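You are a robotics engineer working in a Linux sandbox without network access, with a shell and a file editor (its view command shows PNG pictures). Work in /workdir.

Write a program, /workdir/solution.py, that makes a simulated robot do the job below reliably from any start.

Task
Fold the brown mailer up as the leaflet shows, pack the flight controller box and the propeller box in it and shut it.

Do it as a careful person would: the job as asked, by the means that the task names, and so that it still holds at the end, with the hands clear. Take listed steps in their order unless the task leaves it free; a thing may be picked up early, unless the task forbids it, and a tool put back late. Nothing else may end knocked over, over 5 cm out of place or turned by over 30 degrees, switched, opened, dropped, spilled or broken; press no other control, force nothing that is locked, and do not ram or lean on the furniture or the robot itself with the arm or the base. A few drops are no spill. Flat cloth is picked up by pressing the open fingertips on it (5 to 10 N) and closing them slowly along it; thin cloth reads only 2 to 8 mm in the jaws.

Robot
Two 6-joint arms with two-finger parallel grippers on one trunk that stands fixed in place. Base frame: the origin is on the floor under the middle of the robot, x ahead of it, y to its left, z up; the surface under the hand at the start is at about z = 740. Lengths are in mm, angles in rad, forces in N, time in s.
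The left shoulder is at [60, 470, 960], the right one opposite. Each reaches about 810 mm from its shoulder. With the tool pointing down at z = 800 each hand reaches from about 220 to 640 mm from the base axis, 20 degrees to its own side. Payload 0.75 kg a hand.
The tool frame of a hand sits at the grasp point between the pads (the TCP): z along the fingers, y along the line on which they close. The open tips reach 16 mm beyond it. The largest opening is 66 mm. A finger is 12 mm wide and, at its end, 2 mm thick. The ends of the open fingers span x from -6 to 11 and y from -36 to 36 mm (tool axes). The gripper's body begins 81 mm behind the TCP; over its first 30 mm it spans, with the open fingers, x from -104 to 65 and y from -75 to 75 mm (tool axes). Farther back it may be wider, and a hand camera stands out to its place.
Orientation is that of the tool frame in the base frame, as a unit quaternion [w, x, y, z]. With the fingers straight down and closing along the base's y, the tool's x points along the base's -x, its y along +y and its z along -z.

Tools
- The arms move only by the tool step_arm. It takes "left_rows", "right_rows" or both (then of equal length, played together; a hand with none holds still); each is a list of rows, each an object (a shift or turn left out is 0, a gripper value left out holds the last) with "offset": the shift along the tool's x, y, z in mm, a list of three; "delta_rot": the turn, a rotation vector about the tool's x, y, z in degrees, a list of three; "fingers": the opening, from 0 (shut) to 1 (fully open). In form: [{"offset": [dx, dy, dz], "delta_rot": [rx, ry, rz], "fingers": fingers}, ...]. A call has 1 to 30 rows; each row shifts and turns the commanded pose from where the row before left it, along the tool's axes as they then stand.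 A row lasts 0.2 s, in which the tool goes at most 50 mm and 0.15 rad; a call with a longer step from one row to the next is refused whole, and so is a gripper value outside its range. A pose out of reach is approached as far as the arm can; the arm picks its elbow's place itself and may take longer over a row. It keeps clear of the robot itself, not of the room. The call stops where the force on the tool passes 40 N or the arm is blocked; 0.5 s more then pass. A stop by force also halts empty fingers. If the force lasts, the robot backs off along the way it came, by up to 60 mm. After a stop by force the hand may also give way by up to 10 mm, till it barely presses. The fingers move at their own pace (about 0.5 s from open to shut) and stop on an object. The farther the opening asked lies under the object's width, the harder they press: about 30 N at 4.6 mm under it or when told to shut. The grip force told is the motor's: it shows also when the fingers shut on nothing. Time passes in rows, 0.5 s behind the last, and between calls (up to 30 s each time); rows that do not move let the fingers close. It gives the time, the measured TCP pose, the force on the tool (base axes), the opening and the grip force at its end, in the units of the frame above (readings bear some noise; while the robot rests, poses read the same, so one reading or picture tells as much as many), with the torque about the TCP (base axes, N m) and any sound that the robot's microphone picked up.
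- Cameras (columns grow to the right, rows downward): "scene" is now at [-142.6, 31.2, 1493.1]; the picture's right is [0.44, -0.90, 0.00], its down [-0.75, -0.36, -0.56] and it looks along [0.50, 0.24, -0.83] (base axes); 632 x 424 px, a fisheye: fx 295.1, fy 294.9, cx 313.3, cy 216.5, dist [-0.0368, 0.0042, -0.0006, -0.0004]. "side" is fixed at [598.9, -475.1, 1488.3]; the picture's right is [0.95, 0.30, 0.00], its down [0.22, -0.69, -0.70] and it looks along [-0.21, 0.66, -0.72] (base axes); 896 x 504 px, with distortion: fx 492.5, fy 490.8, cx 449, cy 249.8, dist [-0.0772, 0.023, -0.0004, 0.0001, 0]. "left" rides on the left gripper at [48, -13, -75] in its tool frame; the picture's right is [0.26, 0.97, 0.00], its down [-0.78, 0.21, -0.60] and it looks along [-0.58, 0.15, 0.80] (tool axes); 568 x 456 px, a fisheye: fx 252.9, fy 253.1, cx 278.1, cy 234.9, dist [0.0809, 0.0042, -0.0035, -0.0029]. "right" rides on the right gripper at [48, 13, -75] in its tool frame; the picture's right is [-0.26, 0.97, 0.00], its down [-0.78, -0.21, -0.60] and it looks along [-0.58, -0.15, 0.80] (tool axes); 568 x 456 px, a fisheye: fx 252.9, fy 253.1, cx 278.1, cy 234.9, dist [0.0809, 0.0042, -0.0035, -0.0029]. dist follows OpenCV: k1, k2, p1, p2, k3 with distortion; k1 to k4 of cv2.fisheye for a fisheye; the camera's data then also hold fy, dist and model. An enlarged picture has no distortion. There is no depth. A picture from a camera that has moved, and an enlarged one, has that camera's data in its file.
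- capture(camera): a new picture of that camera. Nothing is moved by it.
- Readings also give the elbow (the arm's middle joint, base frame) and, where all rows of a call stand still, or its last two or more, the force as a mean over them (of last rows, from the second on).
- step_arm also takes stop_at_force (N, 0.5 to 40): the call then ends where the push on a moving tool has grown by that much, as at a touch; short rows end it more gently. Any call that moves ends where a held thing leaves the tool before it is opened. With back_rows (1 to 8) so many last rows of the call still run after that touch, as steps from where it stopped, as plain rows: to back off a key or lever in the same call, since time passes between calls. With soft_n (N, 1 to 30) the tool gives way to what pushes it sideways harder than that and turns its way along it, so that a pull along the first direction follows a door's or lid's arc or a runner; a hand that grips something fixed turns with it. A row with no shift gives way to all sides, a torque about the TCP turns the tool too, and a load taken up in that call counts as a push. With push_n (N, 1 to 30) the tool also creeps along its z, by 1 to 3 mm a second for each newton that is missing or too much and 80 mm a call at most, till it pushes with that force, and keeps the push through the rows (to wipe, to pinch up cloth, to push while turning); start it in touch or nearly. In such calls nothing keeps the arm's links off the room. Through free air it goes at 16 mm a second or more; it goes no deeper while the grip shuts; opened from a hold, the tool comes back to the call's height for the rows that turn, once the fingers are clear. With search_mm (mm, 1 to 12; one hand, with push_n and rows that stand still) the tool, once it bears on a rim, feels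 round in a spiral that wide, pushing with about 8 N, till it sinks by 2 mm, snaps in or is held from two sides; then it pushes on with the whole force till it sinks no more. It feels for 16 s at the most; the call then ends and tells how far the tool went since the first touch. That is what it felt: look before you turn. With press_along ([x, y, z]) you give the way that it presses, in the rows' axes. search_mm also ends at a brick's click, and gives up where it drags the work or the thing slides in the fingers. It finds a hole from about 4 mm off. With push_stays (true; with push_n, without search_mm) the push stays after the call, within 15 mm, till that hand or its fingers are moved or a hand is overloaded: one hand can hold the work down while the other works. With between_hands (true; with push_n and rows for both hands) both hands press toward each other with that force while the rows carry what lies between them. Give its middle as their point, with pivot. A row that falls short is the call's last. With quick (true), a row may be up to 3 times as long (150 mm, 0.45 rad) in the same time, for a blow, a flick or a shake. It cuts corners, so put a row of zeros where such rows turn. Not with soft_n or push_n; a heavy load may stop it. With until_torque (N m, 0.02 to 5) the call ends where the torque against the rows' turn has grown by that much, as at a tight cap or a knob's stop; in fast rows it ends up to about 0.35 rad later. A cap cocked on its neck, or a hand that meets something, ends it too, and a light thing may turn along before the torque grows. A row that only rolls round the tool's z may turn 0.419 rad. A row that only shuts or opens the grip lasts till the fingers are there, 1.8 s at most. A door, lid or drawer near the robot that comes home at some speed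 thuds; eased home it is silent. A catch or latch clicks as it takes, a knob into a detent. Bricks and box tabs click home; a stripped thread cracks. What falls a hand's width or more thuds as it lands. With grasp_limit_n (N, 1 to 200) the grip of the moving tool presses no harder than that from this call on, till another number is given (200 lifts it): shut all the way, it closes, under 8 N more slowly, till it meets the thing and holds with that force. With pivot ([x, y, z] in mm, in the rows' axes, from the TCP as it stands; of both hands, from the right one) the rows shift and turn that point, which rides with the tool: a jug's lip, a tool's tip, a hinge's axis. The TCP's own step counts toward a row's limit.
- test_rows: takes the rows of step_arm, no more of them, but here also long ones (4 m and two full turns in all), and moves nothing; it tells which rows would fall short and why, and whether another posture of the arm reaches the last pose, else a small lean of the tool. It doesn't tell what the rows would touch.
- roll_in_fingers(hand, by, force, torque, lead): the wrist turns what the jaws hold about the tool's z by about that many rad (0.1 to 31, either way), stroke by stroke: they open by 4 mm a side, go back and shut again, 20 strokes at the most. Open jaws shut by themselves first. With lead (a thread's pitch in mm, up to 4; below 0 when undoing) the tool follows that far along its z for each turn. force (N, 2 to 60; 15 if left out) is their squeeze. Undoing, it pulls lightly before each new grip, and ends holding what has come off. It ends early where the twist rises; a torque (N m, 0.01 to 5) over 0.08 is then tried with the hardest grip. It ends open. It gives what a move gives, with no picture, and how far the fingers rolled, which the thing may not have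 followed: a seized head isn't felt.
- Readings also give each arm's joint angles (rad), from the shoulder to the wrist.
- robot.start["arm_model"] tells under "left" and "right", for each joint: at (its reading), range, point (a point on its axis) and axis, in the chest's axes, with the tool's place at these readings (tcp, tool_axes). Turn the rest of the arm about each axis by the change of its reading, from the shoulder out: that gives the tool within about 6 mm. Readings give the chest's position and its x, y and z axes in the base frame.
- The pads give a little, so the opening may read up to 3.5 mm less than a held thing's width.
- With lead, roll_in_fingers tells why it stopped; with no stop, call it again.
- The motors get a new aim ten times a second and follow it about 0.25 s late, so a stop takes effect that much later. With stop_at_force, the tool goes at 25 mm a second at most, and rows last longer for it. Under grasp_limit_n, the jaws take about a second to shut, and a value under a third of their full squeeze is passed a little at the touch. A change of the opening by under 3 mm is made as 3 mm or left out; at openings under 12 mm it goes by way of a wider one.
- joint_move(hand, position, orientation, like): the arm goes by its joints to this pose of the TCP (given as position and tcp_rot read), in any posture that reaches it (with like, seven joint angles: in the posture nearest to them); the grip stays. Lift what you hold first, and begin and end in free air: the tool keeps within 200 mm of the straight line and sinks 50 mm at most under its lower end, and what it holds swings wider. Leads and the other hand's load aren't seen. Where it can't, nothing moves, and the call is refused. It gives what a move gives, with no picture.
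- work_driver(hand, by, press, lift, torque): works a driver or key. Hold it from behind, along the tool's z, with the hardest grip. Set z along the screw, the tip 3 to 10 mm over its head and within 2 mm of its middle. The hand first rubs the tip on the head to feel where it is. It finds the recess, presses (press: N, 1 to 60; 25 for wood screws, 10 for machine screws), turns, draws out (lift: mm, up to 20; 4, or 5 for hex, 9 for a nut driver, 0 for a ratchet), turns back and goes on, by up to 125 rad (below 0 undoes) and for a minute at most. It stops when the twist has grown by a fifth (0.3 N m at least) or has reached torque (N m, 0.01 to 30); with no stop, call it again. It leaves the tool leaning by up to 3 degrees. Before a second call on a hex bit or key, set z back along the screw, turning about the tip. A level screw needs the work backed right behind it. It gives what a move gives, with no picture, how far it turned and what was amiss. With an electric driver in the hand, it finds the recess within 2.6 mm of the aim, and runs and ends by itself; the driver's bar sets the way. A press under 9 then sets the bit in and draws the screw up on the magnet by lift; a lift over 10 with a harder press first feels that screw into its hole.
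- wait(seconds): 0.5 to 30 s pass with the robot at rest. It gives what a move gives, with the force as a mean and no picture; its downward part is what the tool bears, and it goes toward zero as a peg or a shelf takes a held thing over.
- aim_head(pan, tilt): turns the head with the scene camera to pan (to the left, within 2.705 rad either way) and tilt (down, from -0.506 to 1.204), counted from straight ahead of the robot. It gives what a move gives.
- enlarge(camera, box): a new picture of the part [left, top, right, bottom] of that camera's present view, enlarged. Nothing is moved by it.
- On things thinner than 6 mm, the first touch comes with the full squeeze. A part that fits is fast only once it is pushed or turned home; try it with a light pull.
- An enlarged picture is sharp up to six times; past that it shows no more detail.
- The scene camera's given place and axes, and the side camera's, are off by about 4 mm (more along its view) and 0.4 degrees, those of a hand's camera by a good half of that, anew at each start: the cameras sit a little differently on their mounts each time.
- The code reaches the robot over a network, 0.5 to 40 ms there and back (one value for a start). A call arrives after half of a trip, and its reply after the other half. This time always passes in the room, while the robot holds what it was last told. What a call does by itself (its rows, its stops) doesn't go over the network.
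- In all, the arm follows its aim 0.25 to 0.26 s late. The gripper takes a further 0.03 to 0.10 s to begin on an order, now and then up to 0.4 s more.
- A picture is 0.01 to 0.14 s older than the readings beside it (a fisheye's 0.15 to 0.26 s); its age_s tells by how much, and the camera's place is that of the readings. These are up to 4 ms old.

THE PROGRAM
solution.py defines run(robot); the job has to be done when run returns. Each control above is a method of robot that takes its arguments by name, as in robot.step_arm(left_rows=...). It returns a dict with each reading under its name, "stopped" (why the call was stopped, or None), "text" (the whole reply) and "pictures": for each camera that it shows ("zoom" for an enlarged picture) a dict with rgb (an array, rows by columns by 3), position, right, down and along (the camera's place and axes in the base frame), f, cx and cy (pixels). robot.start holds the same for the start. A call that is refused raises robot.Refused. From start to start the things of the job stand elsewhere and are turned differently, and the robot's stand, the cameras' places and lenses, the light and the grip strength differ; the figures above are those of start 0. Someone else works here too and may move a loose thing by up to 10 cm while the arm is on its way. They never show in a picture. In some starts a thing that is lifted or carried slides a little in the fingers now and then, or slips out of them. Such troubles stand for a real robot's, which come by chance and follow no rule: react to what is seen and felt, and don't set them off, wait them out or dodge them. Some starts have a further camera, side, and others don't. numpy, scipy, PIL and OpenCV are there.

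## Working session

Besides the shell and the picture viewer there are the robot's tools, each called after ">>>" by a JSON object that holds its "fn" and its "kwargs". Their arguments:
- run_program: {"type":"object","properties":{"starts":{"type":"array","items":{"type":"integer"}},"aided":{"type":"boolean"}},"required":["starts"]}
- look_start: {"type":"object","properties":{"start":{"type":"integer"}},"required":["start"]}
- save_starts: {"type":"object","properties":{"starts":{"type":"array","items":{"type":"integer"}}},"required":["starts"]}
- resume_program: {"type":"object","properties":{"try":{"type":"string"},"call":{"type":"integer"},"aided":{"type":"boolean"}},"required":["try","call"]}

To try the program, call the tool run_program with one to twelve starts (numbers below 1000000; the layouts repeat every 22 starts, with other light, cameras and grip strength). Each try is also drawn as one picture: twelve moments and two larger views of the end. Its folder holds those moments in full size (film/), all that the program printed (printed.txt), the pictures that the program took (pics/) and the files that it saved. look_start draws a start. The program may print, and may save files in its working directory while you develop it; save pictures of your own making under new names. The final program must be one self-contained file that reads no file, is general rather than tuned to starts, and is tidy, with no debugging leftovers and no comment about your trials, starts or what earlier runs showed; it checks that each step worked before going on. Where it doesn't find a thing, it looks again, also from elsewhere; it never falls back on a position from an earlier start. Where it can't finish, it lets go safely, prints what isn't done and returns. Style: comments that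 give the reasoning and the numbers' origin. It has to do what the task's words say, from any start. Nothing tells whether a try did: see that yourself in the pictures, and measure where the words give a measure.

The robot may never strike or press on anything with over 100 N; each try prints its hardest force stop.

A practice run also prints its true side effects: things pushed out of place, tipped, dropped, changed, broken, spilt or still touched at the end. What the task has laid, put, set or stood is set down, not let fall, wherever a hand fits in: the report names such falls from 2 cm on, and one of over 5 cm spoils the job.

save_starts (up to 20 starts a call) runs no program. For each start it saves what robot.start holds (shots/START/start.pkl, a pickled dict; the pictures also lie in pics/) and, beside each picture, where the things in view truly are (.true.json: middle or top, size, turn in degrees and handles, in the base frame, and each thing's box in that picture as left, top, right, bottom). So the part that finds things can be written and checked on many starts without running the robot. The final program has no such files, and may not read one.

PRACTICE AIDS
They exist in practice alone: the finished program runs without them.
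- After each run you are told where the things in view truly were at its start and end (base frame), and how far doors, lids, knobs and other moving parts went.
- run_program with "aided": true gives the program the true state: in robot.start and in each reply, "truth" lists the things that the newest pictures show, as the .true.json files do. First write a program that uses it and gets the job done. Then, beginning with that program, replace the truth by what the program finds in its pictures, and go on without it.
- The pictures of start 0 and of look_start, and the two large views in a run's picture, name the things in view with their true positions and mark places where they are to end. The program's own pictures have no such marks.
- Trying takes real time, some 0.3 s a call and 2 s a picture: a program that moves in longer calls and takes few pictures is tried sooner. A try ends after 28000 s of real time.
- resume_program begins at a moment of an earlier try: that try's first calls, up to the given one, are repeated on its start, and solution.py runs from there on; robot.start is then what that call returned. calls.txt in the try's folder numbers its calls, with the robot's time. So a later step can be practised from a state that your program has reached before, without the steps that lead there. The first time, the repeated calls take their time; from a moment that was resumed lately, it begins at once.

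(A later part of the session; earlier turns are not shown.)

```bash
cd /workdir; python3 -c "import mujoco; print(mujoco.__version__)"; python3 - <<'E'
import importlib.metadata as m
print(sorted((d.metadata['Name'],d.version) for d in m.distributions()))
E
python3 - <<'E'
import json,pickle,numpy as np
for s in range(24):
    th={}
    for c in ['scene','side','left','right']:
        try: d=json.load(open(f'/workdir/shots/{s}/pics/000_{c}.true.json'))
        except: continue
        for t in d['things']: th[t['name']]=t
    st=pickle.load(open(f'/workdir/shots/{s}/start.pkl','rb'))
    print(s, list(st['pictures']), st['left_position'], st['right_position'], st['head pan, tilt'])
    for n,t in th.items():
        if 'moves' not in t: print('    ',n,t.get('centre',t.get('top')),t['size'],t['yaw'])
    print('    ',sorted(n.replace('brown mailer ','') for n in th if 'moves' in th[n]))
E
```

```text
3.10.0
[('PyOpenGL', '3.1.10'), ('absl-py', '2.2.2'), ('etils', '1.12.0'), ('fsspec', '2024.12.0'), ('glfw', '2.10.0'), ('importlib_resources', '6.4.4'), ('mujoco', '3.10.0'), ('numpy', '2.3.5'), ('opencv-python-headless', '4.12.0.88'), ('pillow', '12.3.0'), ('scipy', '1.16.1'), ('typing_extensions', '4.15.0'), ('zipp', '3.21.0')]
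0 ['scene', 'right', 'left', 'side'] [362.2, 261.8, 1064.5] [284.6, -43.2, 1063.8] [0.452, 0.981]
     brown mailer [330.0, 68.0, 741.0] [186.0, 113.0, 3.0] -88.0
     flight controller box [538.0, -115.0, 749.0] [68.0, 52.0, 18.0] 69.0
     brown mailer inside [334.0, 69.0, 743.0] [142.0, 86.0] -88.0
     propeller box [361.0, 431.0, 749.0] [92.0, 40.0, 18.0] -167.0
     ['front wall', 'left back ear', 'left front ear', 'left inner wall', 'left lid wing', 'left outer wall', 'left wall top', 'right back ear', 'right front ear', 'right inner wall', 'right outer wall', 'right wall top']
1 ['scene', 'right', 'left', 'side'] [379.1, 289.5, 972.3] [285.7, -32.7, 1050.8] [0.44, 1.201]
     brown mailer [406.0, 91.0, 741.0] [186.0, 113.0, 3.0] -28.0
     flight controller box [396.0, -130.0, 749.0] [68.0, 52.0, 18.0] 136.0
     brown mailer inside [407.0, 95.0, 743.0] [142.0, 86.0] -28.0
     propeller box [310.0, 434.0, 749.0] [92.0, 40.0, 18.0] 49.0
     ['back wall', 'front wall', 'left back ear', 'left front ear', 'left inner wall', 'left lid wing', 'left outer wall', 'left wall top', 'lid', 'right back ear', 'right lid wing', 'tuck flap']
2 ['scene', 'right', 'left', 'side'] [370.6, 369.6, 1069.7] [287.6, -9.8, 1066.1] [0.045, 0.916]
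     brown mailer [376.0, 186.0, 741.0] [186.0, 113.0, 3.0] -94.0
     flight controller box [406.0, -139.0, 749.0] [68.0, 52.0, 18.0] 172.0
     brown mailer inside [380.0, 186.0, 743.0] [142.0, 86.0] -94.0
     propeller box [543.0, 394.0, 749.0] [92.0, 40.0, 18.0] -69.0
     ['front wall', 'left back ear', 'left front ear', 'left inner wall', 'left lid wing', 'left outer wall', 'left wall top', 'right back ear', 'right front ear', 'right inner wall', 'right outer wall', 'right wall top']
3 ['scene', 'right', 'left', 'side'] [362.8, 329.2, 1014.8] [350.6, 4.2, 961.0] [-0.159, 0.724]
     brown mailer [392.0, 135.0, 741.0] [186.0, 113.0, 3.0] -87.0
     flight controller box [451.0, -175.0, 749.0] [68.0, 52.0, 18.0] -166.0
     brown mailer inside [396.0, 135.0, 743.0] [142.0, 86.0] -87.0
     propeller box [396.0, 494.0, 749.0] [92.0, 40.0, 18.0] 2.0
     ['back wall', 'front wall', 'left back ear', 'left front ear', 'left inner wall', 'left outer wall', 'left wall top', 'right back ear', 'right front ear', 'right inner wall', 'right outer wall', 'right wall top']
4 ['scene', 'right', 'left', 'side'] [353.6, 345.0, 988.4] [287.2, -7.5, 1049.3] [0.476, 0.846]
     brown mailer [362.0, 172.0, 741.0] [186.0, 113.0, 3.0] -64.0
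     flight controller box [419.0, -143.0, 749.0] [68.0, 52.0, 18.0] 70.0
     brown mailer inside [365.0, 174.0, 743.0] [142.0, 86.0] -64.0
     propeller box [406.0, 508.0, 749.0] [92.0, 40.0, 18.0] -49.0
     ['back wall', 'front wall', 'left back ear', 'left front ear', 'left inner wall', 'left lid wing', 'left outer wall', 'left wall top', 'lid', 'right front ear', 'right outer wall', 'right wall top']
5 ['scene', 'right', 'left', 'side'] [372.0, 450.9, 988.4] [283.3, 39.5, 940.7] [0.019, 1.201]
     brown mailer [362.0, 214.0, 741.0] [186.0, 113.0, 3.0] -67.0
     flight controller box [316.0, -116.0, 749.0] [68.0, 52.0, 18.0] 43.0
     brown mailer inside [365.0, 216.0, 743.0] [142.0, 86.0] -67.0
     propeller box [320.0, 500.0, 749.0] [92.0, 40.0, 18.0] -87.0
     small blue pack [298.0, -193.0, 749.0] [20.0, 48.0, 18.0] -88.0
     ['front wall', 'left back ear', 'left inner wall', 'left lid wing', 'left outer wall', 'left wall top', 'right back ear', 'right front ear', 'right inner wall', 'right outer wall', 'right wall top']
6 ['scene', 'right', 'left', 'side'] [423.5, 427.2, 1055.5] [286.6, -19.8, 942.3] [0.307, 1.0]
     brown mailer [368.0, 106.0, 741.0] [186.0, 113.0, 3.0] -114.0
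     flight controller box [422.0, -150.0, 749.0] [68.0, 52.0, 18.0] 59.0
     brown mailer inside [371.0, 104.0, 743.0] [142.0, 86.0] -114.0
     propeller box [417.0, 437.0, 749.0] [92.0, 40.0, 18.0] -55.0
     small blue pack [248.0, -243.0, 749.0] [20.0, 48.0, 18.0] -88.0
     small white pack [328.0, -243.0, 749.0] [20.0, 48.0, 18.0] -86.0
     ['back wall', 'front wall', 'left front ear', 'lid', 'right back ear', 'right front ear', 'right inner wall', 'right lid wing', 'right outer wall', 'right wall top']
7 ['scene', 'right', 'left', 'side'] [382.0, 364.2, 981.8] [350.7, -6.5, 967.9] [0.176, 1.007]
     brown mailer [339.0, 153.0, 741.0] [186.0, 113.0, 3.0] -92.0
     flight controller box [507.0, -133.0, 749.0] [68.0, 52.0, 18.0] 0.0
     brown mailer inside [343.0, 153.0, 743.0] [142.0, 86.0] -92.0
     propeller box [360.0, 479.0, 749.0] [92.0, 40.0, 18.0] 1.0
     ['back wall', 'left back ear', 'left front ear', 'left inner wall', 'left outer wall', 'left wall top', 'right back ear', 'right front ear', 'right inner wall', 'right lid wing', 'right outer wall', 'right wall top']
8 ['scene', 'right', 'left', 'side'] [446.4, 380.0, 999.8] [283.4, -50.9, 1039.7] [0.621, 1.063]
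     brown mailer [355.0, 134.0, 741.0] [186.0, 113.0, 3.0] -79.0
     flight controller box [349.0, -163.0, 749.0] [68.0, 52.0, 18.0] 75.0
     brown mailer inside [359.0, 135.0, 743.0] [142.0, 86.0] -79.0
     propeller box [530.0, 399.0, 749.0] [92.0, 40.0, 18.0] -17.0
     ['back wall', 'front wall', 'left back ear', 'left inner wall', 'left lid wing', 'left outer wall', 'left wall top', 'lid', 'right front ear', 'right inner wall', 'right outer wall', 'right wall top']
9 ['scene', 'right', 'left', 'side'] [326.4, 353.7, 1055.0] [287.1, -4.9, 997.3] [-0.168, 0.78]
     brown mailer [384.0, 177.0, 741.0] [186.0, 113.0, 3.0] -46.0
     flight controller box [392.0, -68.0, 749.0] [68.0, 52.0, 18.0] -66.0
     brown mailer inside [387.0, 180.0, 743.0] [142.0, 86.0] -46.0
     propeller box [307.0, 442.0, 749.0] [92.0, 40.0, 18.0] 31.0
     small blue pack [298.0, -243.0, 749.0] [20.0, 48.0, 18.0] -88.0
     ['front wall', 'left back ear', 'left front ear', 'left inner wall', 'left lid wing', 'left outer wall', 'left wall top', 'right front ear', 'right inner wall', 'right outer wall', 'right wall top']
10 ['scene', 'right', 'left', 'side'] [333.0, 358.1, 1063.6] [286.5, -3.9, 942.0] [0.023, 1.162]
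     brown mailer [332.0, 104.0, 741.0] [186.0, 113.0, 3.0] -94.0
     flight controller box [411.0, -163.0, 749.0] [68.0, 52.0, 18.0] 106.0
     brown mailer inside [336.0, 103.0, 743.0] [142.0, 86.0] -94.0
     propeller box [289.0, 433.0, 749.0] [92.0, 40.0, 18.0] -72.0
     small blue pack [298.0, -243.0, 749.0] [20.0, 48.0, 18.0] -88.0
     ['back wall', 'front wall', 'left front ear', 'left outer wall', 'lid', 'right back ear', 'right front ear', 'right inner wall', 'right lid wing', 'right outer wall', 'right wall top']
11 ['scene', 'right', 'left', 'side'] [400.5, 401.3, 1056.3] [286.1, 13.7, 941.3] [0.126, 1.201]
     brown mailer [361.0, 127.0, 741.0] [186.0, 113.0, 3.0] -120.0
     flight controller box [368.0, -125.0, 749.0] [68.0, 52.0, 18.0] 122.0
     brown mailer inside [365.0, 125.0, 743.0] [142.0, 86.0] -120.0
     propeller box [300.0, 499.0, 749.0] [92.0, 40.0, 18.0] 129.0
     small blue pack [298.0, -243.0, 749.0] [20.0, 48.0, 18.0] -88.0
     small white pack [378.0, -243.0, 749.0] [20.0, 48.0, 18.0] -86.0
     ['back wall', 'front wall', 'left inner wall', 'lid', 'right back ear', 'right front ear', 'right inner wall', 'right lid wing', 'right outer wall', 'right wall top']
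12 ['scene', 'right', 'left', 'side'] [347.8, 365.8, 1037.6] [286.9, -16.7, 1042.1] [0.424, 0.654]
     brown mailer [391.0, 174.0, 741.0] [186.0, 113.0, 3.0] -132.0
     flight controller box [316.0, -163.0, 749.0] [68.0, 52.0, 18.0] -32.0
     brown mailer inside [394.0, 171.0, 743.0] [142.0, 86.0] -132.0
     propeller box [366.0, 424.0, 749.0] [92.0, 40.0, 18.0] 163.0
     small blue pack [298.0, -243.0, 749.0] [20.0, 48.0, 18.0] -88.0
     ['front wall', 'left front ear', 'left inner wall', 'left outer wall', 'left wall top', 'right back ear', 'right front ear', 'right inner wall', 'right lid wing', 'right outer wall', 'right wall top']
13 ['scene', 'right', 'left', 'side'] [414.2, 328.3, 1055.2] [287.7, 0.1, 1054.0] [0.059, 1.08]
     brown mailer [352.0, 108.0, 741.0] [186.0, 113.0, 3.0] -111.0
     flight controller box [400.0, -145.0, 749.0] [68.0, 52.0, 18.0] 100.0
     brown mailer inside [355.0, 107.0, 743.0] [142.0, 86.0] -111.0
     propeller box [335.0, 379.0, 749.0] [92.0, 40.0, 18.0] -175.0
     ['back wall', 'front wall', 'left back ear', 'left front ear', 'left inner wall', 'left outer wall', 'left wall top', 'right back ear', 'right front ear', 'right inner wall', 'right outer wall', 'right wall top']
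14 ['scene', 'right', 'left', 'side'] [351.8, 457.9, 972.4] [285.5, 17.3, 941.2] [-0.113, 1.115]
     brown mailer [329.0, 149.0, 741.0] [186.0, 113.0, 3.0] -62.0
     flight controller box [305.0, -109.0, 749.0] [68.0, 52.0, 18.0] 17.0
     brown mailer inside [333.0, 151.0, 743.0] [142.0, 86.0] -62.0
     propeller box [367.0, 506.0, 749.0] [92.0, 40.0, 18.0] -17.0
     small blue pack [248.0, -193.0, 749.0] [20.0, 48.0, 18.0] -88.0
     small white pack [328.0, -193.0, 749.0] [20.0, 48.0, 18.0] -86.0
     ['back wall', 'front wall', 'left back ear', 'left inner wall', 'left lid wing', 'right back ear', 'right front ear', 'right inner wall', 'right outer wall', 'right wall top']
15 ['scene', 'right', 'left', 'side'] [363.7, 448.6, 993.1] [287.8, -9.0, 1058.9] [0.716, 1.023]
     brown mailer [373.0, 161.0, 741.0] [186.0, 113.0, 3.0] -71.0
     flight controller box [300.0, -116.0, 749.0] [68.0, 52.0, 18.0] -42.0
     brown mailer inside [376.0, 162.0, 743.0] [142.0, 86.0] -71.0
     propeller box [361.0, 454.0, 749.0] [92.0, 40.0, 18.0] -14.0
     small blue pack [298.0, -193.0, 749.0] [20.0, 48.0, 18.0] -88.0
     ['front wall', 'left back ear', 'left front ear', 'left inner wall', 'left lid wing', 'left outer wall', 'left wall top', 'right front ear', 'right inner wall', 'right outer wall', 'right wall top']
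16 ['scene', 'right', 'left', 'side'] [460.4, 353.7, 1021.7] [287.3, -9.5, 1041.6] [0.213, 0.621]
     brown mailer [372.0, 79.0, 741.0] [186.0, 113.0, 3.0] -61.0
     flight controller box [295.0, -166.0, 749.0] [68.0, 52.0, 18.0] -104.0
     brown mailer inside [375.0, 81.0, 743.0] [142.0, 86.0] -61.0
     propeller box [341.0, 465.0, 749.0] [92.0, 40.0, 18.0] 19.0
     ['front wall', 'left back ear', 'left front ear', 'left inner wall', 'left lid wing', 'left wall top', 'lid', 'right front ear', 'right inner wall', 'right outer wall', 'right wall top', 'tuck flap']
17 ['scene', 'right', 'left', 'side'] [438.9, 313.1, 982.6] [286.4, -14.3, 942.5] [-0.066, 0.998]
     brown mailer [360.0, 110.0, 741.0] [186.0, 113.0, 3.0] -112.0
     flight controller box [398.0, -146.0, 749.0] [68.0, 52.0, 18.0] 117.0
     brown mailer inside [363.0, 109.0, 743.0] [142.0, 86.0] -112.0
     propeller box [283.0, 364.0, 749.0] [92.0, 40.0, 18.0] -66.0
     ['back wall', 'front wall', 'left back ear', 'left front ear', 'left inner wall', 'left outer wall', 'left wall top', 'right back ear', 'right front ear', 'right inner wall', 'right outer wall', 'right wall top']
18 ['scene', 'right', 'left', 'side'] [357.3, 310.3, 1075.4] [287.4, -1.8, 1045.1] [0.429, 0.703]
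     brown mailer [399.0, 131.0, 741.0] [186.0, 113.0, 3.0] -45.0
     flight controller box [331.0, -158.0, 749.0] [68.0, 52.0, 18.0] -141.0
     brown mailer inside [402.0, 134.0, 743.0] [142.0, 86.0] -45.0
     propeller box [350.0, 441.0, 749.0] [92.0, 40.0, 18.0] -125.0
     ['back wall', 'front wall', 'left back ear', 'left front ear', 'left inner wall', 'left lid wing', 'left outer wall', 'left wall top', 'lid', 'right front ear', 'right outer wall', 'right wall top']
19 ['scene', 'right', 'left', 'side'] [334.7, 291.1, 999.7] [286.4, -27.4, 1035.9] [0.649, 1.201]
     brown mailer [328.0, 109.0, 741.0] [186.0, 113.0, 3.0] -121.0
     flight controller box [388.0, -170.0, 749.0] [68.0, 52.0, 18.0] -22.0
     brown mailer inside [331.0, 107.0, 743.0] [142.0, 86.0] -121.0
     propeller box [324.0, 376.0, 749.0] [92.0, 40.0, 18.0] -22.0
     ['back wall', 'front wall', 'left back ear', 'left front ear', 'left inner wall', 'left outer wall', 'left wall top', 'right back ear', 'right front ear', 'right inner wall', 'right outer wall', 'right wall top']
20 ['scene', 'right', 'left', 'side'] [348.7, 460.3, 973.5] [284.6, 27.0, 942.0] [0.239, 0.672]
     brown mailer [407.0, 248.0, 741.0] [186.0, 113.0, 3.0] -168.0
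     flight controller box [350.0, -111.0, 749.0] [68.0, 52.0, 18.0] -147.0
     brown mailer inside [407.0, 244.0, 743.0] [142.0, 86.0] -168.0
     propeller box [356.0, 465.0, 749.0] [92.0, 40.0, 18.0] -125.0
     small blue pack [248.0, -243.0, 749.0] [20.0, 48.0, 18.0] -88.0
     ['back wall', 'front wall', 'left front ear', 'lid', 'right back ear', 'right front ear', 'right inner wall', 'right lid wing', 'right outer wall', 'right wall top', 'tuck flap']
21 ['scene', 'right', 'left', 'side'] [457.6, 322.6, 974.4] [344.9, -68.5, 964.9] [-0.077, 0.997]
     brown mailer [344.0, 130.0, 741.0] [186.0, 113.0, 3.0] -83.0
     flight controller box [377.0, -171.0, 749.0] [68.0, 52.0, 18.0] -123.0
     brown mailer inside [348.0, 130.0, 743.0] [142.0, 86.0] -83.0
     propeller box [488.0, 363.0, 749.0] [92.0, 40.0, 18.0] 87.0
     small white pack [328.0, -243.0, 749.0] [20.0, 48.0, 18.0] -86.0
     small blue pack [248.0, -243.0, 749.0] [20.0, 48.0, 18.0] -88.0
     ['left back ear', 'left inner wall', 'left lid wing', 'left outer wall', 'left wall top', 'right back ear', 'right front ear', 'right inner wall', 'right outer wall', 'right wall top']
22 ['scene', 'right', 'left', 'side'] [375.6, 250.8, 1052.5] [347.3, -55.4, 991.2] [0.073, 0.841]
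     brown mailer [330.0, 68.0, 741.0] [186.0, 113.0, 3.0] -88.0
     flight controller box [538.0, -115.0, 749.0] [68.0, 52.0, 18.0] 69.0
     brown mailer inside [334.0, 69.0, 743.0] [142.0, 86.0] -88.0
     propeller box [361.0, 431.0, 749.0] [92.0, 40.0, 18.0] -167.0
     small white pack [378.0, -243.0, 749.0] [20.0, 48.0, 18.0] -86.0
     small blue pack [298.0, -243.0, 749.0] [20.0, 48.0, 18.0] -88.0
     ['back wall', 'front wall', 'left inner wall', 'left wall top', 'right back ear', 'right front ear', 'right inner wall', 'right lid wing', 'right outer wall', 'right wall top']
23 ['scene', 'right', 'left', 'side'] [355.4, 366.9, 1028.2] [286.9, -11.4, 1057.3] [0.209, 0.627]
     brown mailer [405.0, 91.0, 741.0] [186.0, 113.0, 3.0] -28.0
     flight controller box [396.0, -130.0, 749.0] [68.0, 52.0, 18.0] 136.0
     brown mailer inside [407.0, 95.0, 743.0] [142.0, 86.0] -28.0
     propeller box [309.0, 434.0, 749.0] [92.0, 40.0, 18.0] 49.0
     small blue pack [248.0, -243.0, 749.0] [20.0, 48.0, 18.0] -88.0
     ['back wall', 'front wall', 'left back ear', 'left front ear', 'left inner wall', 'left lid wing', 'left outer wall', 'left wall top', 'lid', 'right front ear', 'tuck flap']
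```

```bash
cd /workdir; mkdir -p dev view; cat > dev/mont.py <<'E'
import sys,cv2,numpy as np
def mont(files,cols,out,scale=1.0,labels=None):
    ims=[cv2.imread(f) if isinstance(f,str) else f for f in files]
    ims=[cv2.resize(i,None,fx=scale,fy=scale,interpolation=cv2.INTER_AREA if scale<1 else cv2.INTER_CUBIC) for i in ims]
    h=max(i.shape[0] for i in ims);w=max(i.shape[1] for i in ims)
    rows=(len(ims)+cols-1)//cols
    M=np.zeros((rows*h,cols*w,3),np.uint8)
    for k,i in enumerate(ims):
        r,c=divmod(k,cols);M[r*h:r*h+i.shape[0],c*w:c*w+i.shape[1]]=i
        lab=labels[k] if labels else (files[k].split('/')[-1] if isinstance(files[k],str) else str(k))
        cv2.putText(M,str(lab),(c*w+4,r*h+16),cv2.FONT_HERSHEY_SIMPLEX,0.5,(0,255,255),1,cv2.LINE_AA)
    cv2.imwrite(out,M)
if __name__=='__main__':
    mont(sys.argv[4:],int(sys.argv[2]),sys.argv[1],float(sys.argv[3]))
E
python3 - <<'E'
import sys;sys.path.insert(0,'/workdir/dev')
from mont import mont
import pickle,cv2
ims=[pickle.load(open(f'/workdir/shots/{s}/start.pkl','rb'))['pictures']['side']['rgb'][:,:,::-1].copy() for s in range(22)]
mont(ims[:12],3,'/workdir/view/a.png',0.7,list(range(12)))
mont(ims[12:],3,'/workdir/view/b.png',0.7,list(range(12,22)))
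E
cat > solution.py <<'E'
import numpy as np, cv2
def run(robot):
    r=robot.enlarge(camera='side',box=[570,160,790,440])
    r=robot.aim_head(pan=0.3,tilt=0.9)
    print(r['text'])
    r=robot.capture(camera='scene')
    r=robot.enlarge(camera='scene',box=[300,60,460,190])
    r=robot.enlarge(camera='scene',box=[240,130,440,300])
    r=robot.enlarge(camera='right',box=[280,280,500,440])
    r=robot.enlarge(camera='left',box=[90,250,290,430])
    r=robot.enlarge(camera='right',box=[190,20,500,280])
    r=robot.enlarge(camera='side',box=[310,200,570,420])
    print({k:v for k,v in r['pictures']['zoom'].items() if k!='rgb'}, r['pictures']['zoom']['rgb'].shape)
    print(r['text'])
    print([k for k in dir(robot)])
E
```

```text
(no output)
```

>>> {"fn": "run_program", "kwargs": {"starts": [0]}}

```text
start 0: the program ran to its end; ended at 1 s after 9 calls; force stops 0; side effects: none; picture: runs/003_start0/film.png
truly, at the start (base frame, mm): brown mailer middle [330.0, 68.0, 741.0], turned -88.0 degrees; flight controller box middle [538.0, -115.0, 749.0], turned 69.0 degrees; brown mailer inside top [334.0, 69.0, 743.0], turned -88.0 degrees; propeller box middle [361.0, 431.0, 749.0], turned -167.0 degrees; brown mailer right front ear middle [248.0, -50.0, 741.0], turned to -0.0 degrees (shut 90.0, open 0.0); brown mailer left inner wall middle [321.0, 262.0, 741.0], turned to 0.0 degrees (shut 90.0, open 0.0); brown mailer right outer wall middle [335.0, -56.0, 741.0], turned to -0.0 degrees (shut 90.0, open 0.0); brown mailer left wall top middle [323.0, 228.0, 741.0], turned to 0.0 degrees (shut 90.0, open 0.0); brown mailer right wall top middle [336.0, -91.0, 741.0], turned to 0.0 degrees (shut 90.0, open 0.0); brown mailer left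 outer wall middle [324.0, 193.0, 741.0], turned to -0.0 degrees (shut 90.0, open 0.0); brown mailer left back ear middle [411.0, 187.0, 741.0], turned to 0.0 degrees (shut 90.0, open 0.0); brown mailer right inner wall middle [338.0, -126.0, 741.0], turned to 0.0 degrees (shut 90.0, open 0.0); brown mailer front wall middle [242.0, 65.0, 741.0], turned to -0.0 degrees (shut 90.0, open 0.0); brown mailer right back ear middle [421.0, -43.0, 741.0], turned to 0.0 degrees (shut 90.0, open 0.0); brown mailer left front ear middle [238.0, 179.0, 741.0], turned to -0.0 degrees (shut 90.0, open 0.0); brown mailer left lid wing middle [500.0, 181.0, 741.0], turned to 0.0 degrees (shut 90.0, open 0.0)
truly, at the end (base frame, mm): brown mailer middle [330.0, 68.0, 741.0], turned -88.0 degrees; flight controller box middle [538.0, -115.0, 749.0], turned 69.0 degrees; brown mailer inside top [334.0, 69.0, 743.0], turned -88.0 degrees; propeller box middle [361.0, 431.0, 749.0], turned -167.0 degrees; brown mailer right front ear middle [248.0, -50.0, 741.0], turned to -0.0 degrees (shut 90.0, open 0.0); brown mailer left inner wall middle [321.0, 262.0, 741.0], turned to 0.0 degrees (shut 90.0, open 0.0); brown mailer right outer wall middle [335.0, -56.0, 741.0], turned to -0.0 degrees (shut 90.0, open 0.0); brown mailer left wall top middle [323.0, 228.0, 741.0], turned to 0.0 degrees (shut 90.0, open 0.0); brown mailer right wall top middle [336.0, -91.0, 741.0], turned to 0.0 degrees (shut 90.0, open 0.0); brown mailer left outer wall middle [324.0, 193.0, 741.0], turned to -0.0 degrees (shut 90.0, open 0.0); brown mailer left back ear middle [411.0, 187.0, 741.0], turned to 0.0 degrees (shut 90.0, open 0.0); brown mailer right inner wall middle [338.0, -126.0, 741.0], turned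 to 0.0 degrees (shut 90.0, open 0.0); brown mailer front wall middle [242.0, 65.0, 741.0], turned to -0.0 degrees (shut 90.0, open 0.0); brown mailer right back ear middle [421.0, -43.0, 741.0], turned to 0.0 degrees (shut 90.0, open 0.0); brown mailer left front ear middle [238.0, 179.0, 741.0], turned to -0.0 degrees (shut 90.0, open 0.0); brown mailer left lid wing middle [500.0, 181.0, 741.0], turned to 0.0 degrees (shut 90.0, open 0.0)
truly, parts that move: brown mailer right front ear turns from 90 (shut) to 0 (open) degrees: -0 at the start, -0 to -0 on the way, -0 at the end; brown mailer left inner wall turns from 90 (shut) to 0 (open) degrees: 0 at the start, 0 to 0 on the way, 0 at the end; brown mailer right outer wall turns from 90 (shut) to 0 (open) degrees: -0 at the start, -0 to -0 on the way, -0 at the end; brown mailer left wall top turns from 90 (shut) to 0 (open) degrees: 0 at the start, 0 to 0 on the way, 0 at the end; brown mailer right wall top turns from 90 (shut) to 0 (open) degrees: 0 at the start, 0 to 0 on the way, 0 at the end; brown mailer left outer wall turns from 90 (shut) to 0 (open) degrees: -0 at the start, -0 to -0 on the way, -0 at the end; brown mailer left back ear turns from 90 (shut) to 0 (open) degrees: 0 at the start, 0 to 0 on the way, 0 at the end; brown mailer right inner wall turns from 90 (shut) to 0 (open) degrees: 0 at the start, 0 to 0 on the way, 0 at the end
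time_s: 1.2
left_position: [362.2, 261.8, 1064.5]
left_tcp_rot: [-0.009, 0.001, 1.0, 0.006]
left_contact_force: [-0.2, 0.9, 0.0]
left_wrist_torque: [0.01, -0.04, -0.01]
left_finger_gap: 65.9
left_finger_force: 0.1
left_joint angles: [0.604, 0.04, 0.0, 1.508, 0.0, 1.616, 0.602]
left_elbow: [118.9, 429.1, 1257.1]
right_position: [284.2, -43.2, 1063.9]
right_tcp_rot: [-0.007, -0.004, 1.0, -0.01]
right_contact_force: [-1.2, -3.5, -1.8]
right_wrist_torque: [0.03, 0.0, 0.01]
right_finger_gap: 65.9
right_finger_force: 0.1
right_joint angles: [1.086, 0.494, 0.0, 0.85, 0.003, 1.824, 1.077]
right_elbow: [151.0, -298.2, 1196.0]
chest position: [-0.0, 0.0, 959.9]
chest axes: [[1.0, 0.0, 0.0], [0.0, 1.0, 0.0], [0.0, 0.0, 1.0]]
head pan, tilt: [0.3, 0.902]
{'position': array([ 598.9, -475.1, 1488.3]), 'right': array([0.9534, 0.3018, 0.    ]), 'down': array([ 0.2168, -0.6851, -0.6955]), 'along': array([-0.2099,  0.663 , -0.7186]), 'f': 1112.8, 'cx': 468.8, 'cy': 113.6, 'age_s': 0.025} (506, 896, 3)
2.26 times; it has an f, cx and cy of its own
['Refused', '__class__', '__delattr__', '__dict__', '__dir__', '__doc__', '__eq__', '__firstlineno__', '__format__', '__ge__', '__getattr__', '__getattribute__', '__getstate__', '__gt__', '__hash__', '__init__', '__init_subclass__', '__le__', '__lt__', '__module__', '__ne__', '__new__', '__reduce__', '__reduce_ex__', '__repr__', '__setattr__', '__sizeof__', '__static_attributes__', '__str__', '__subclasshook__', '__weakref__', '_answer', '_n', 'start']
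```

View /workdir/view/a.png

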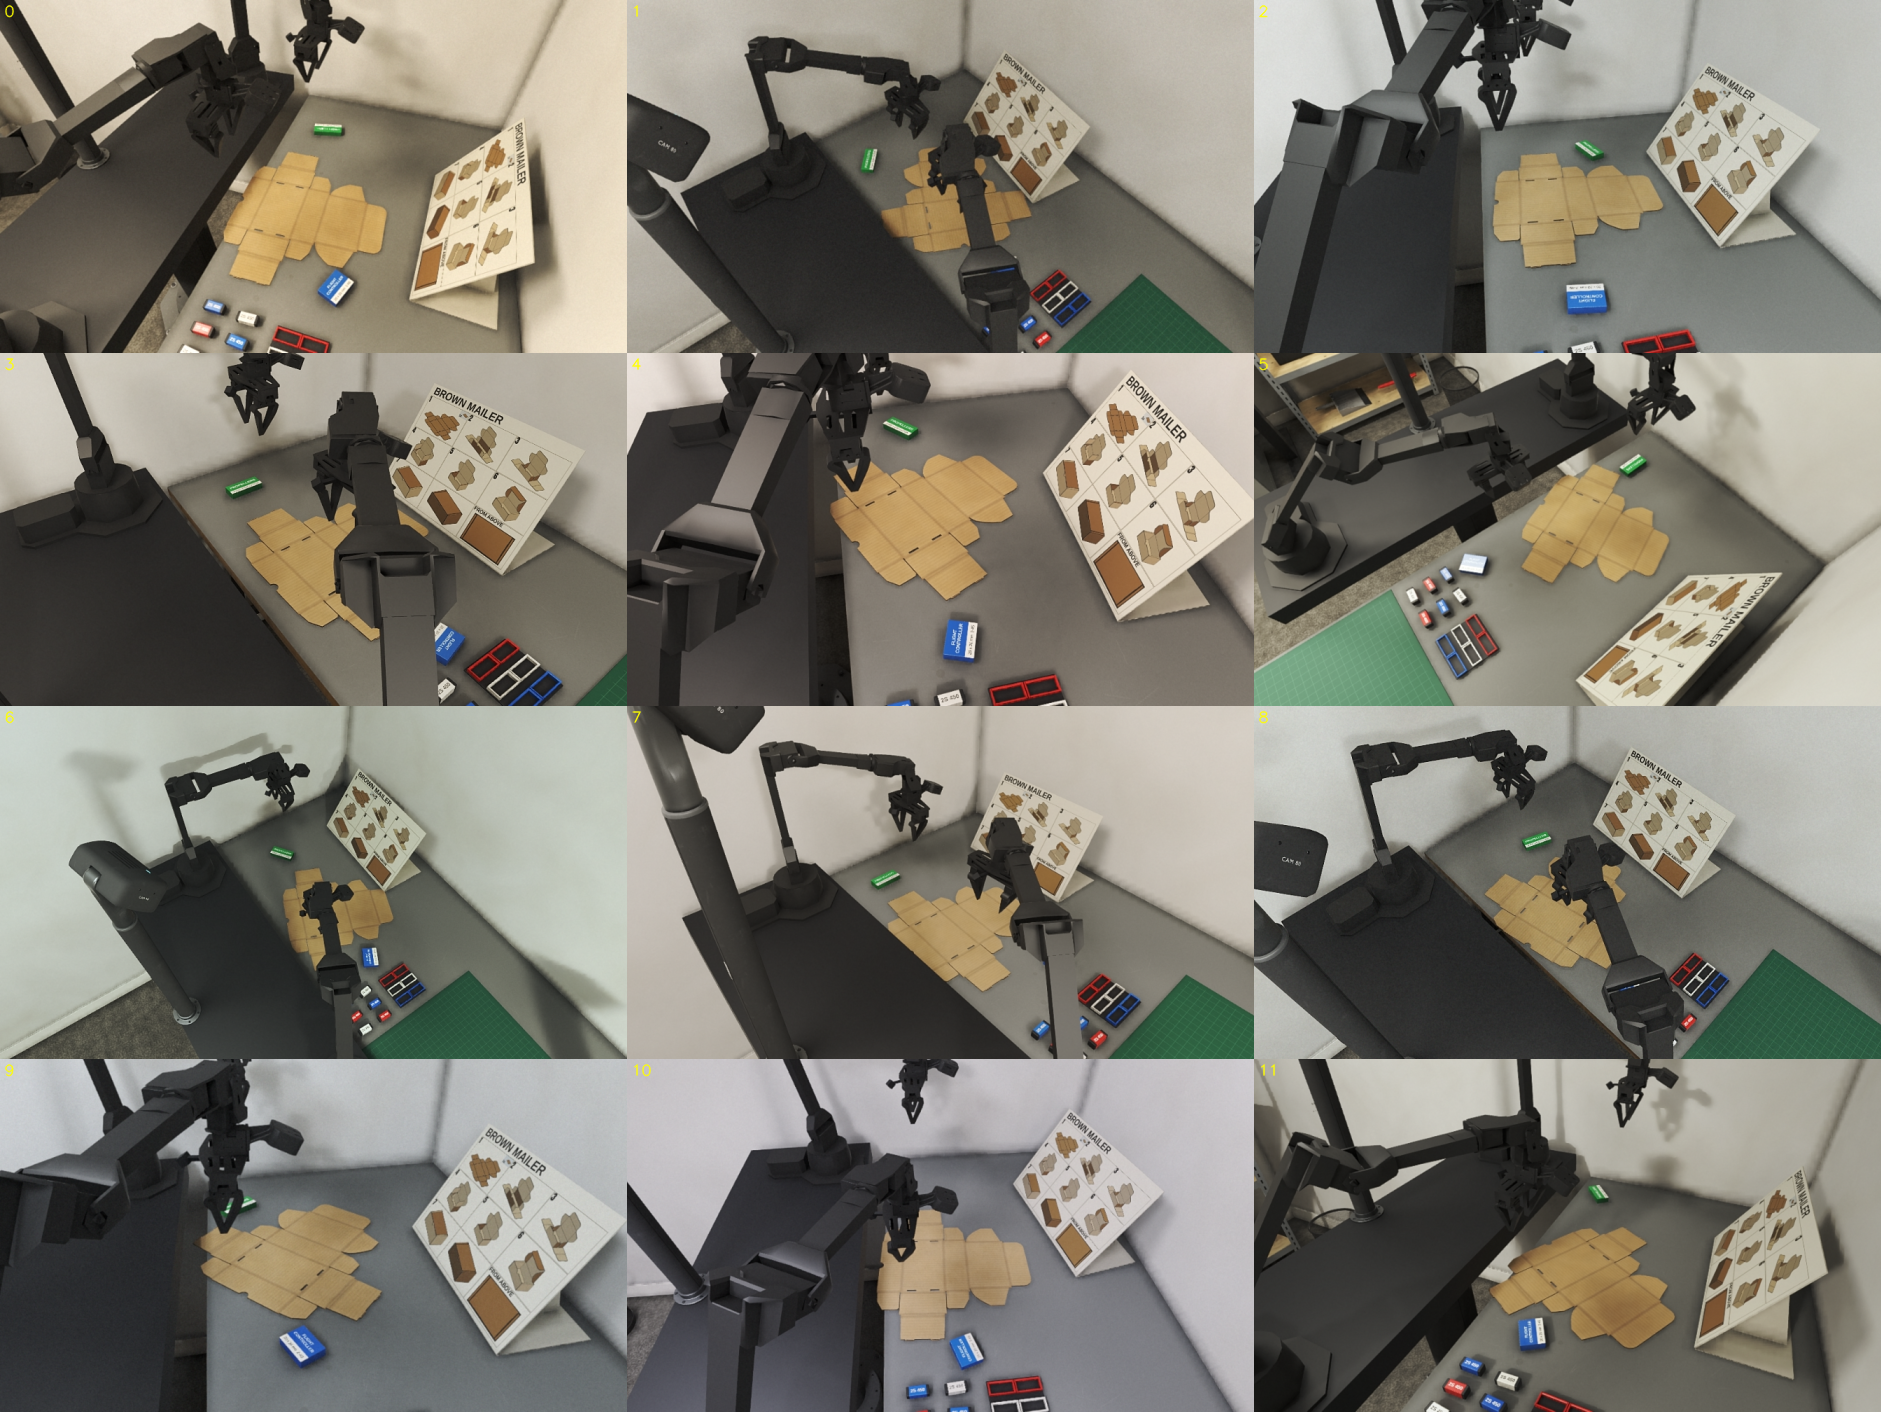

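View /workdir/view/b.png

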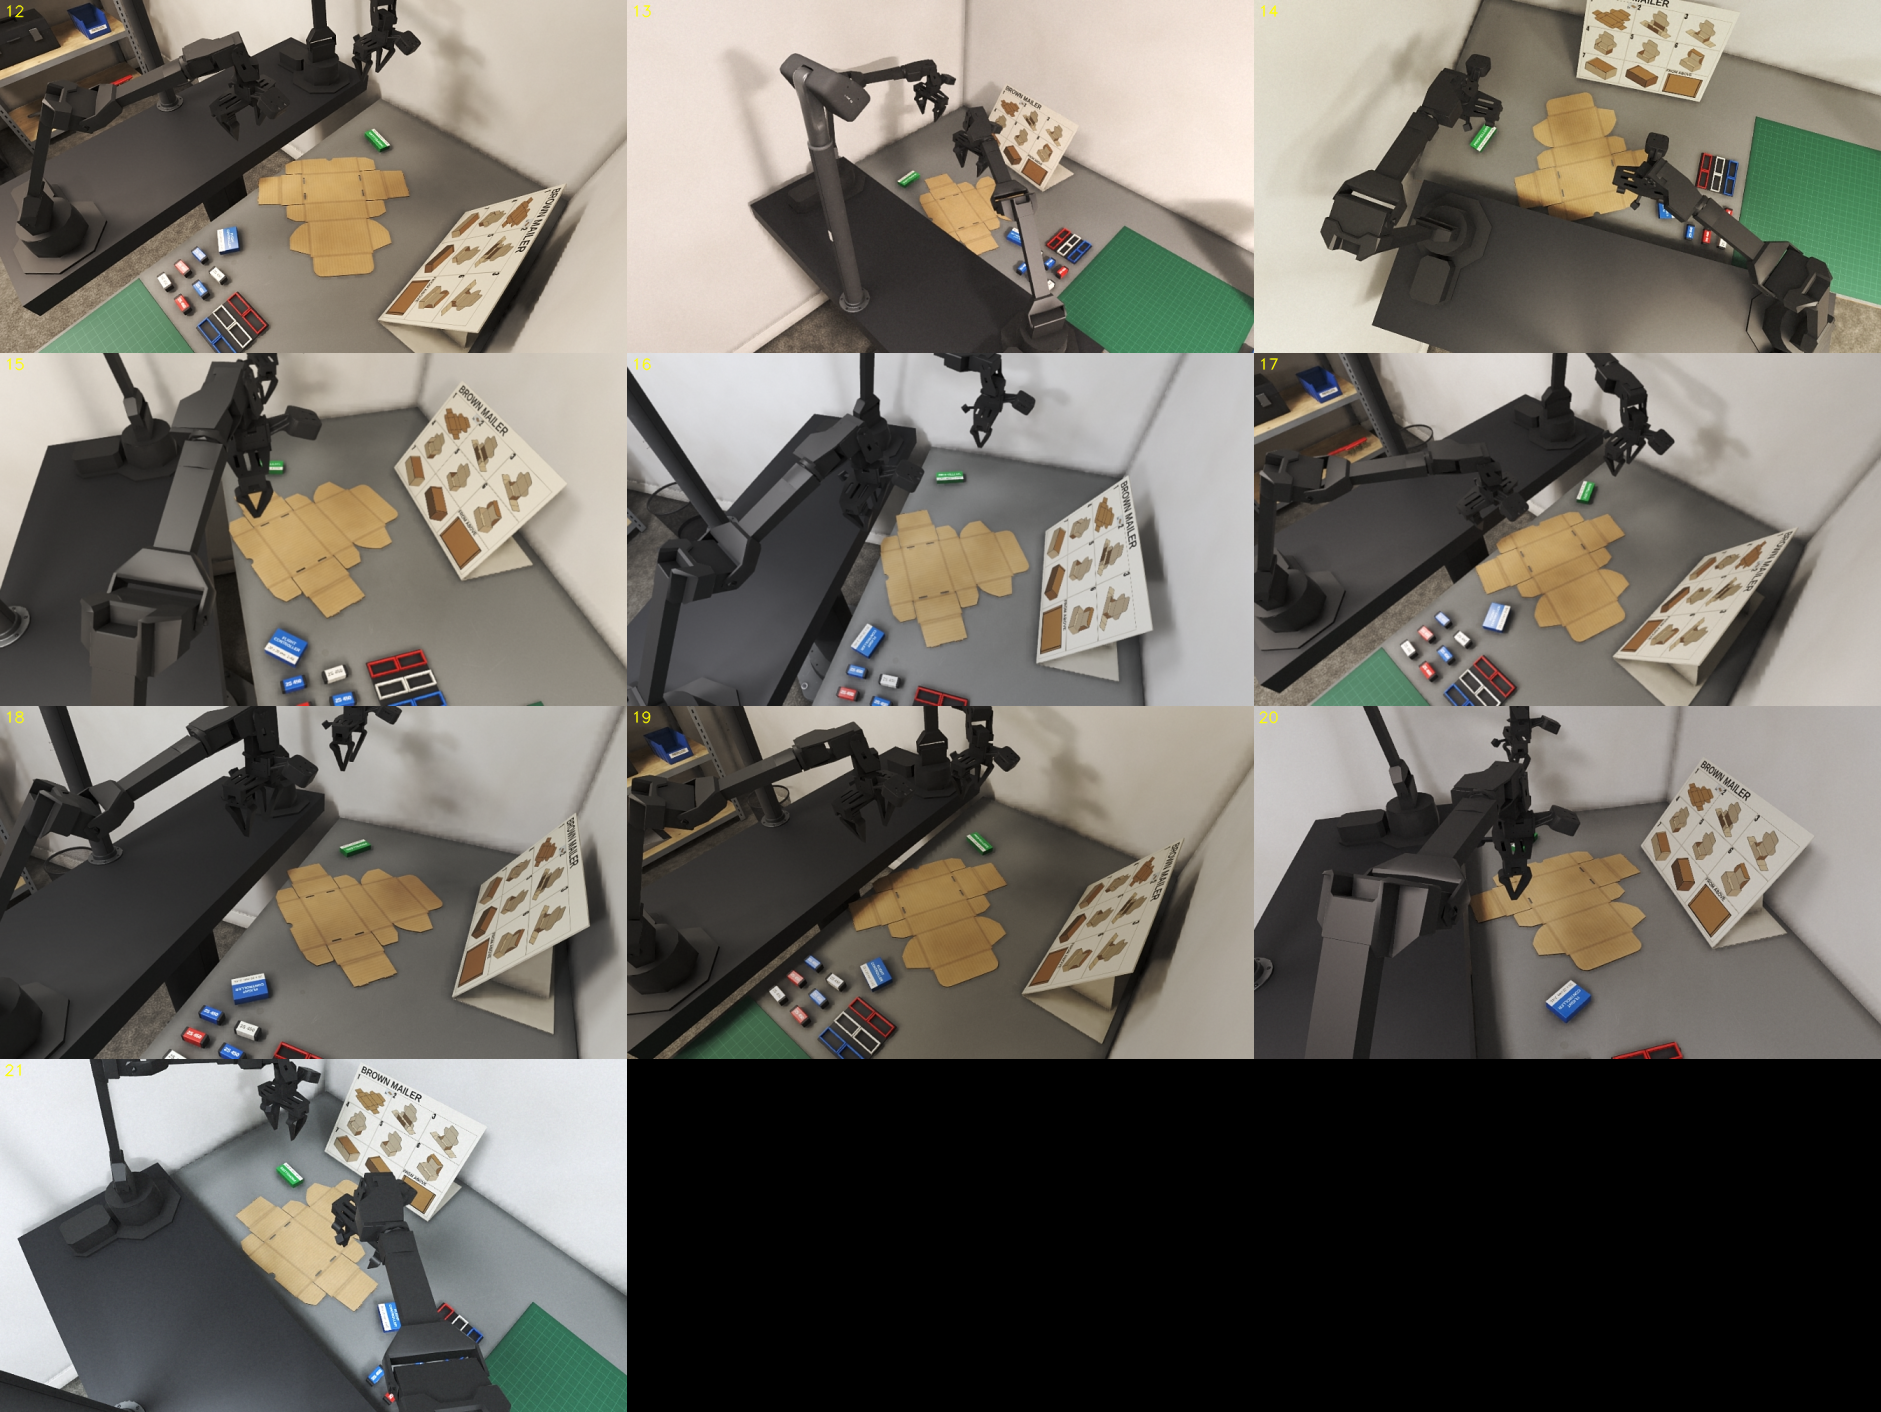

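```bash
cd /workdir; ls -R runs/003_start0; cat runs/003_start0/calls.txt
```

```text
runs/003_start0:
calls.txt
film
film.png
pics
printed.txt
solution.py

runs/003_start0/film:
00_0s.png
01_0s.png
02_0s.png
03_1s.png
04_1s.png
05_1s.png
06_1s.png
07_1s.png
08_1s.png
09_1s.png
10_1s.png
11_1s.png

runs/003_start0/pics:
000_left.json
000_left.png
000_right.json
000_right.png
000_scene.json
000_scene.png
000_side.json
000_side.png
001_zoom.json
001_zoom.png
003_scene.json
003_scene.png
004_zoom.json
004_zoom.png
005_zoom.json
005_zoom.png
006_zoom.json
006_zoom.png
007_zoom.json
007_zoom.png
008_zoom.json
008_zoom.png
009_zoom.json
009_zoom.png
1 0.1 s enlarge
2 1.2 s aim_head
3 1.2 s capture
4 1.2 s enlarge
5 1.2 s enlarge
6 1.3 s enlarge
7 1.3 s enlarge
8 1.3 s enlarge
9 1.4 s enlarge
```

View /workdir/runs/003_start0/pics/006_zoom.png

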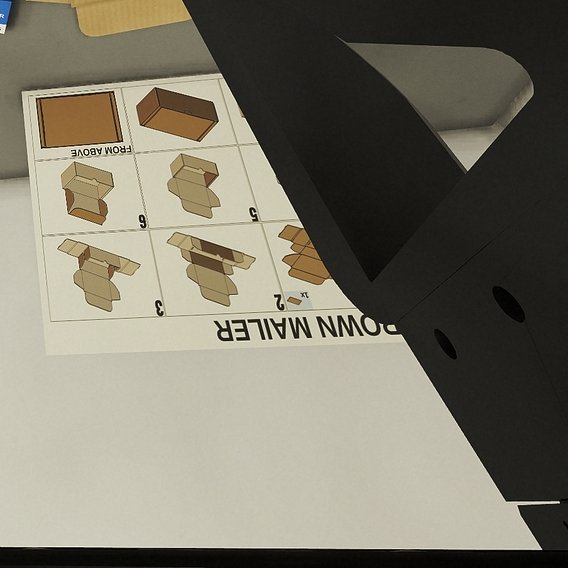

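View /workdir/runs/003_start0/pics/009_zoom.png

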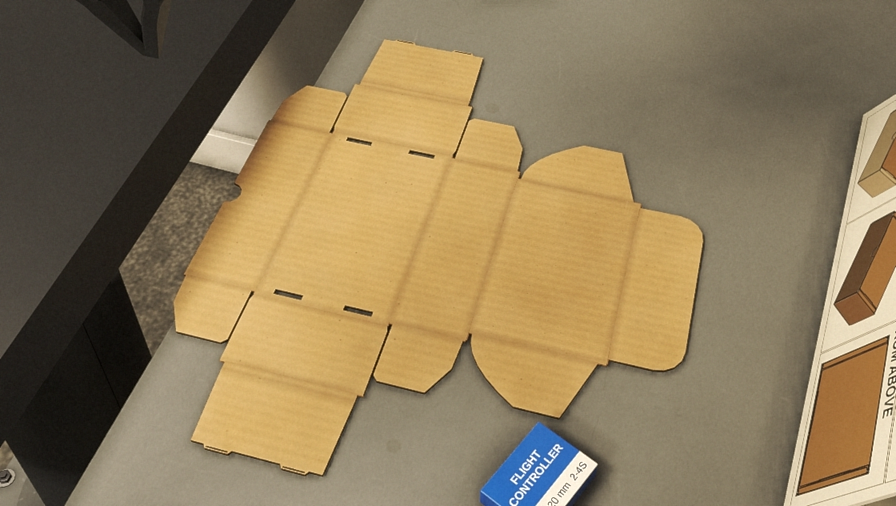

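View /workdir/runs/003_start0/pics/004_zoom.png

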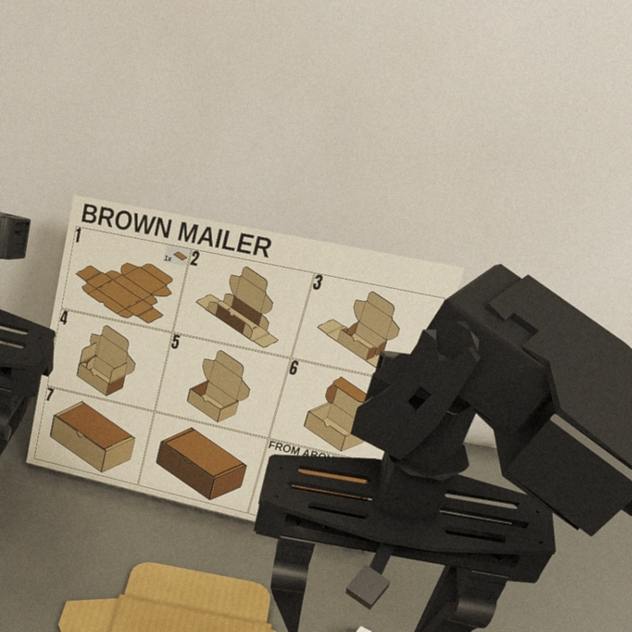

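View /workdir/runs/003_start0/film.png

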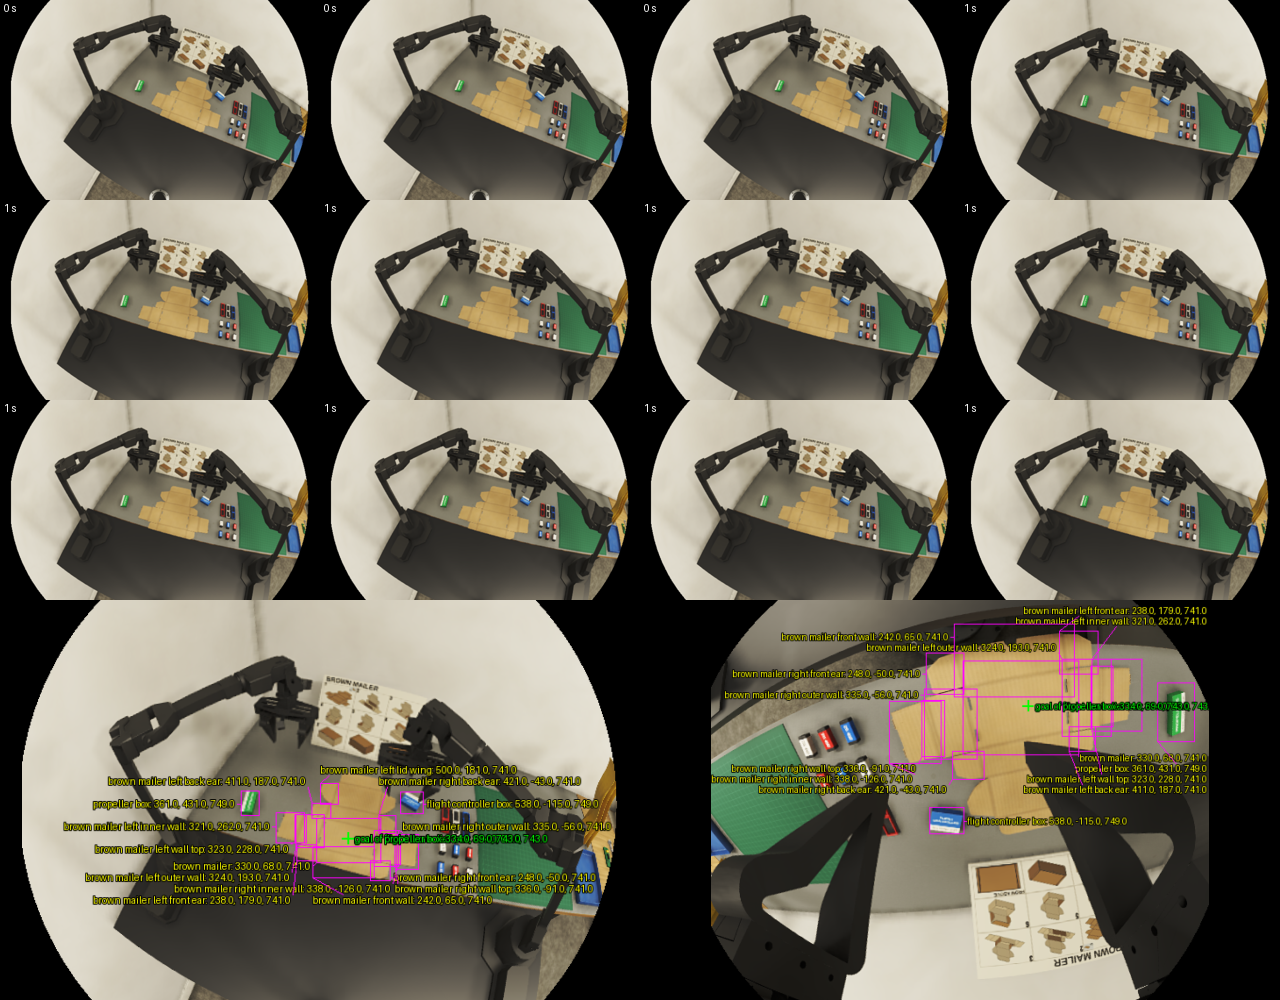

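```bash
cd /workdir; cat > solution.py <<'E'
import numpy as np, cv2
def run(robot):
    # move arms aside
    r=robot.step_arm(left_rows=[{'offset':[10,30,0]}]*5,right_rows=[{'offset':[0,-40,0]}]*5)
    print(r['text'])
    r=robot.aim_head(pan=0.1,tilt=0.6)
    r=robot.capture(camera='scene')
    p=r['pictures']['scene']
    def proj(X):
        d=np.array(X)-p['position']; c=np.array([d@p['right'],d@p['down'],d@p['along']])
        th=np.arctan2(np.hypot(c[0],c[1]),c[2]); k=th/np.hypot(c[0],c[1])
        return p['cx']+p['f']*k*c[0],p['cy']+p['f']*k*c[1]
    u,v=proj([760,120,850])
    print(u,v)
    r=robot.enlarge(camera='scene',box=[int(u-70),int(v-55),int(u+70),int(v+55)])
    for du in (-30,30):
        for dv in (-25,25):
            r=robot.enlarge(camera='scene',box=[int(u+du-40),int(v+dv-30),int(u+du+40),int(v+dv+30)])
    r=robot.enlarge(camera='side',box=[320,320,430,420])
    r=robot.enlarge(camera='side',box=[380,210,470,280])
E
```

```text
(no output)
```

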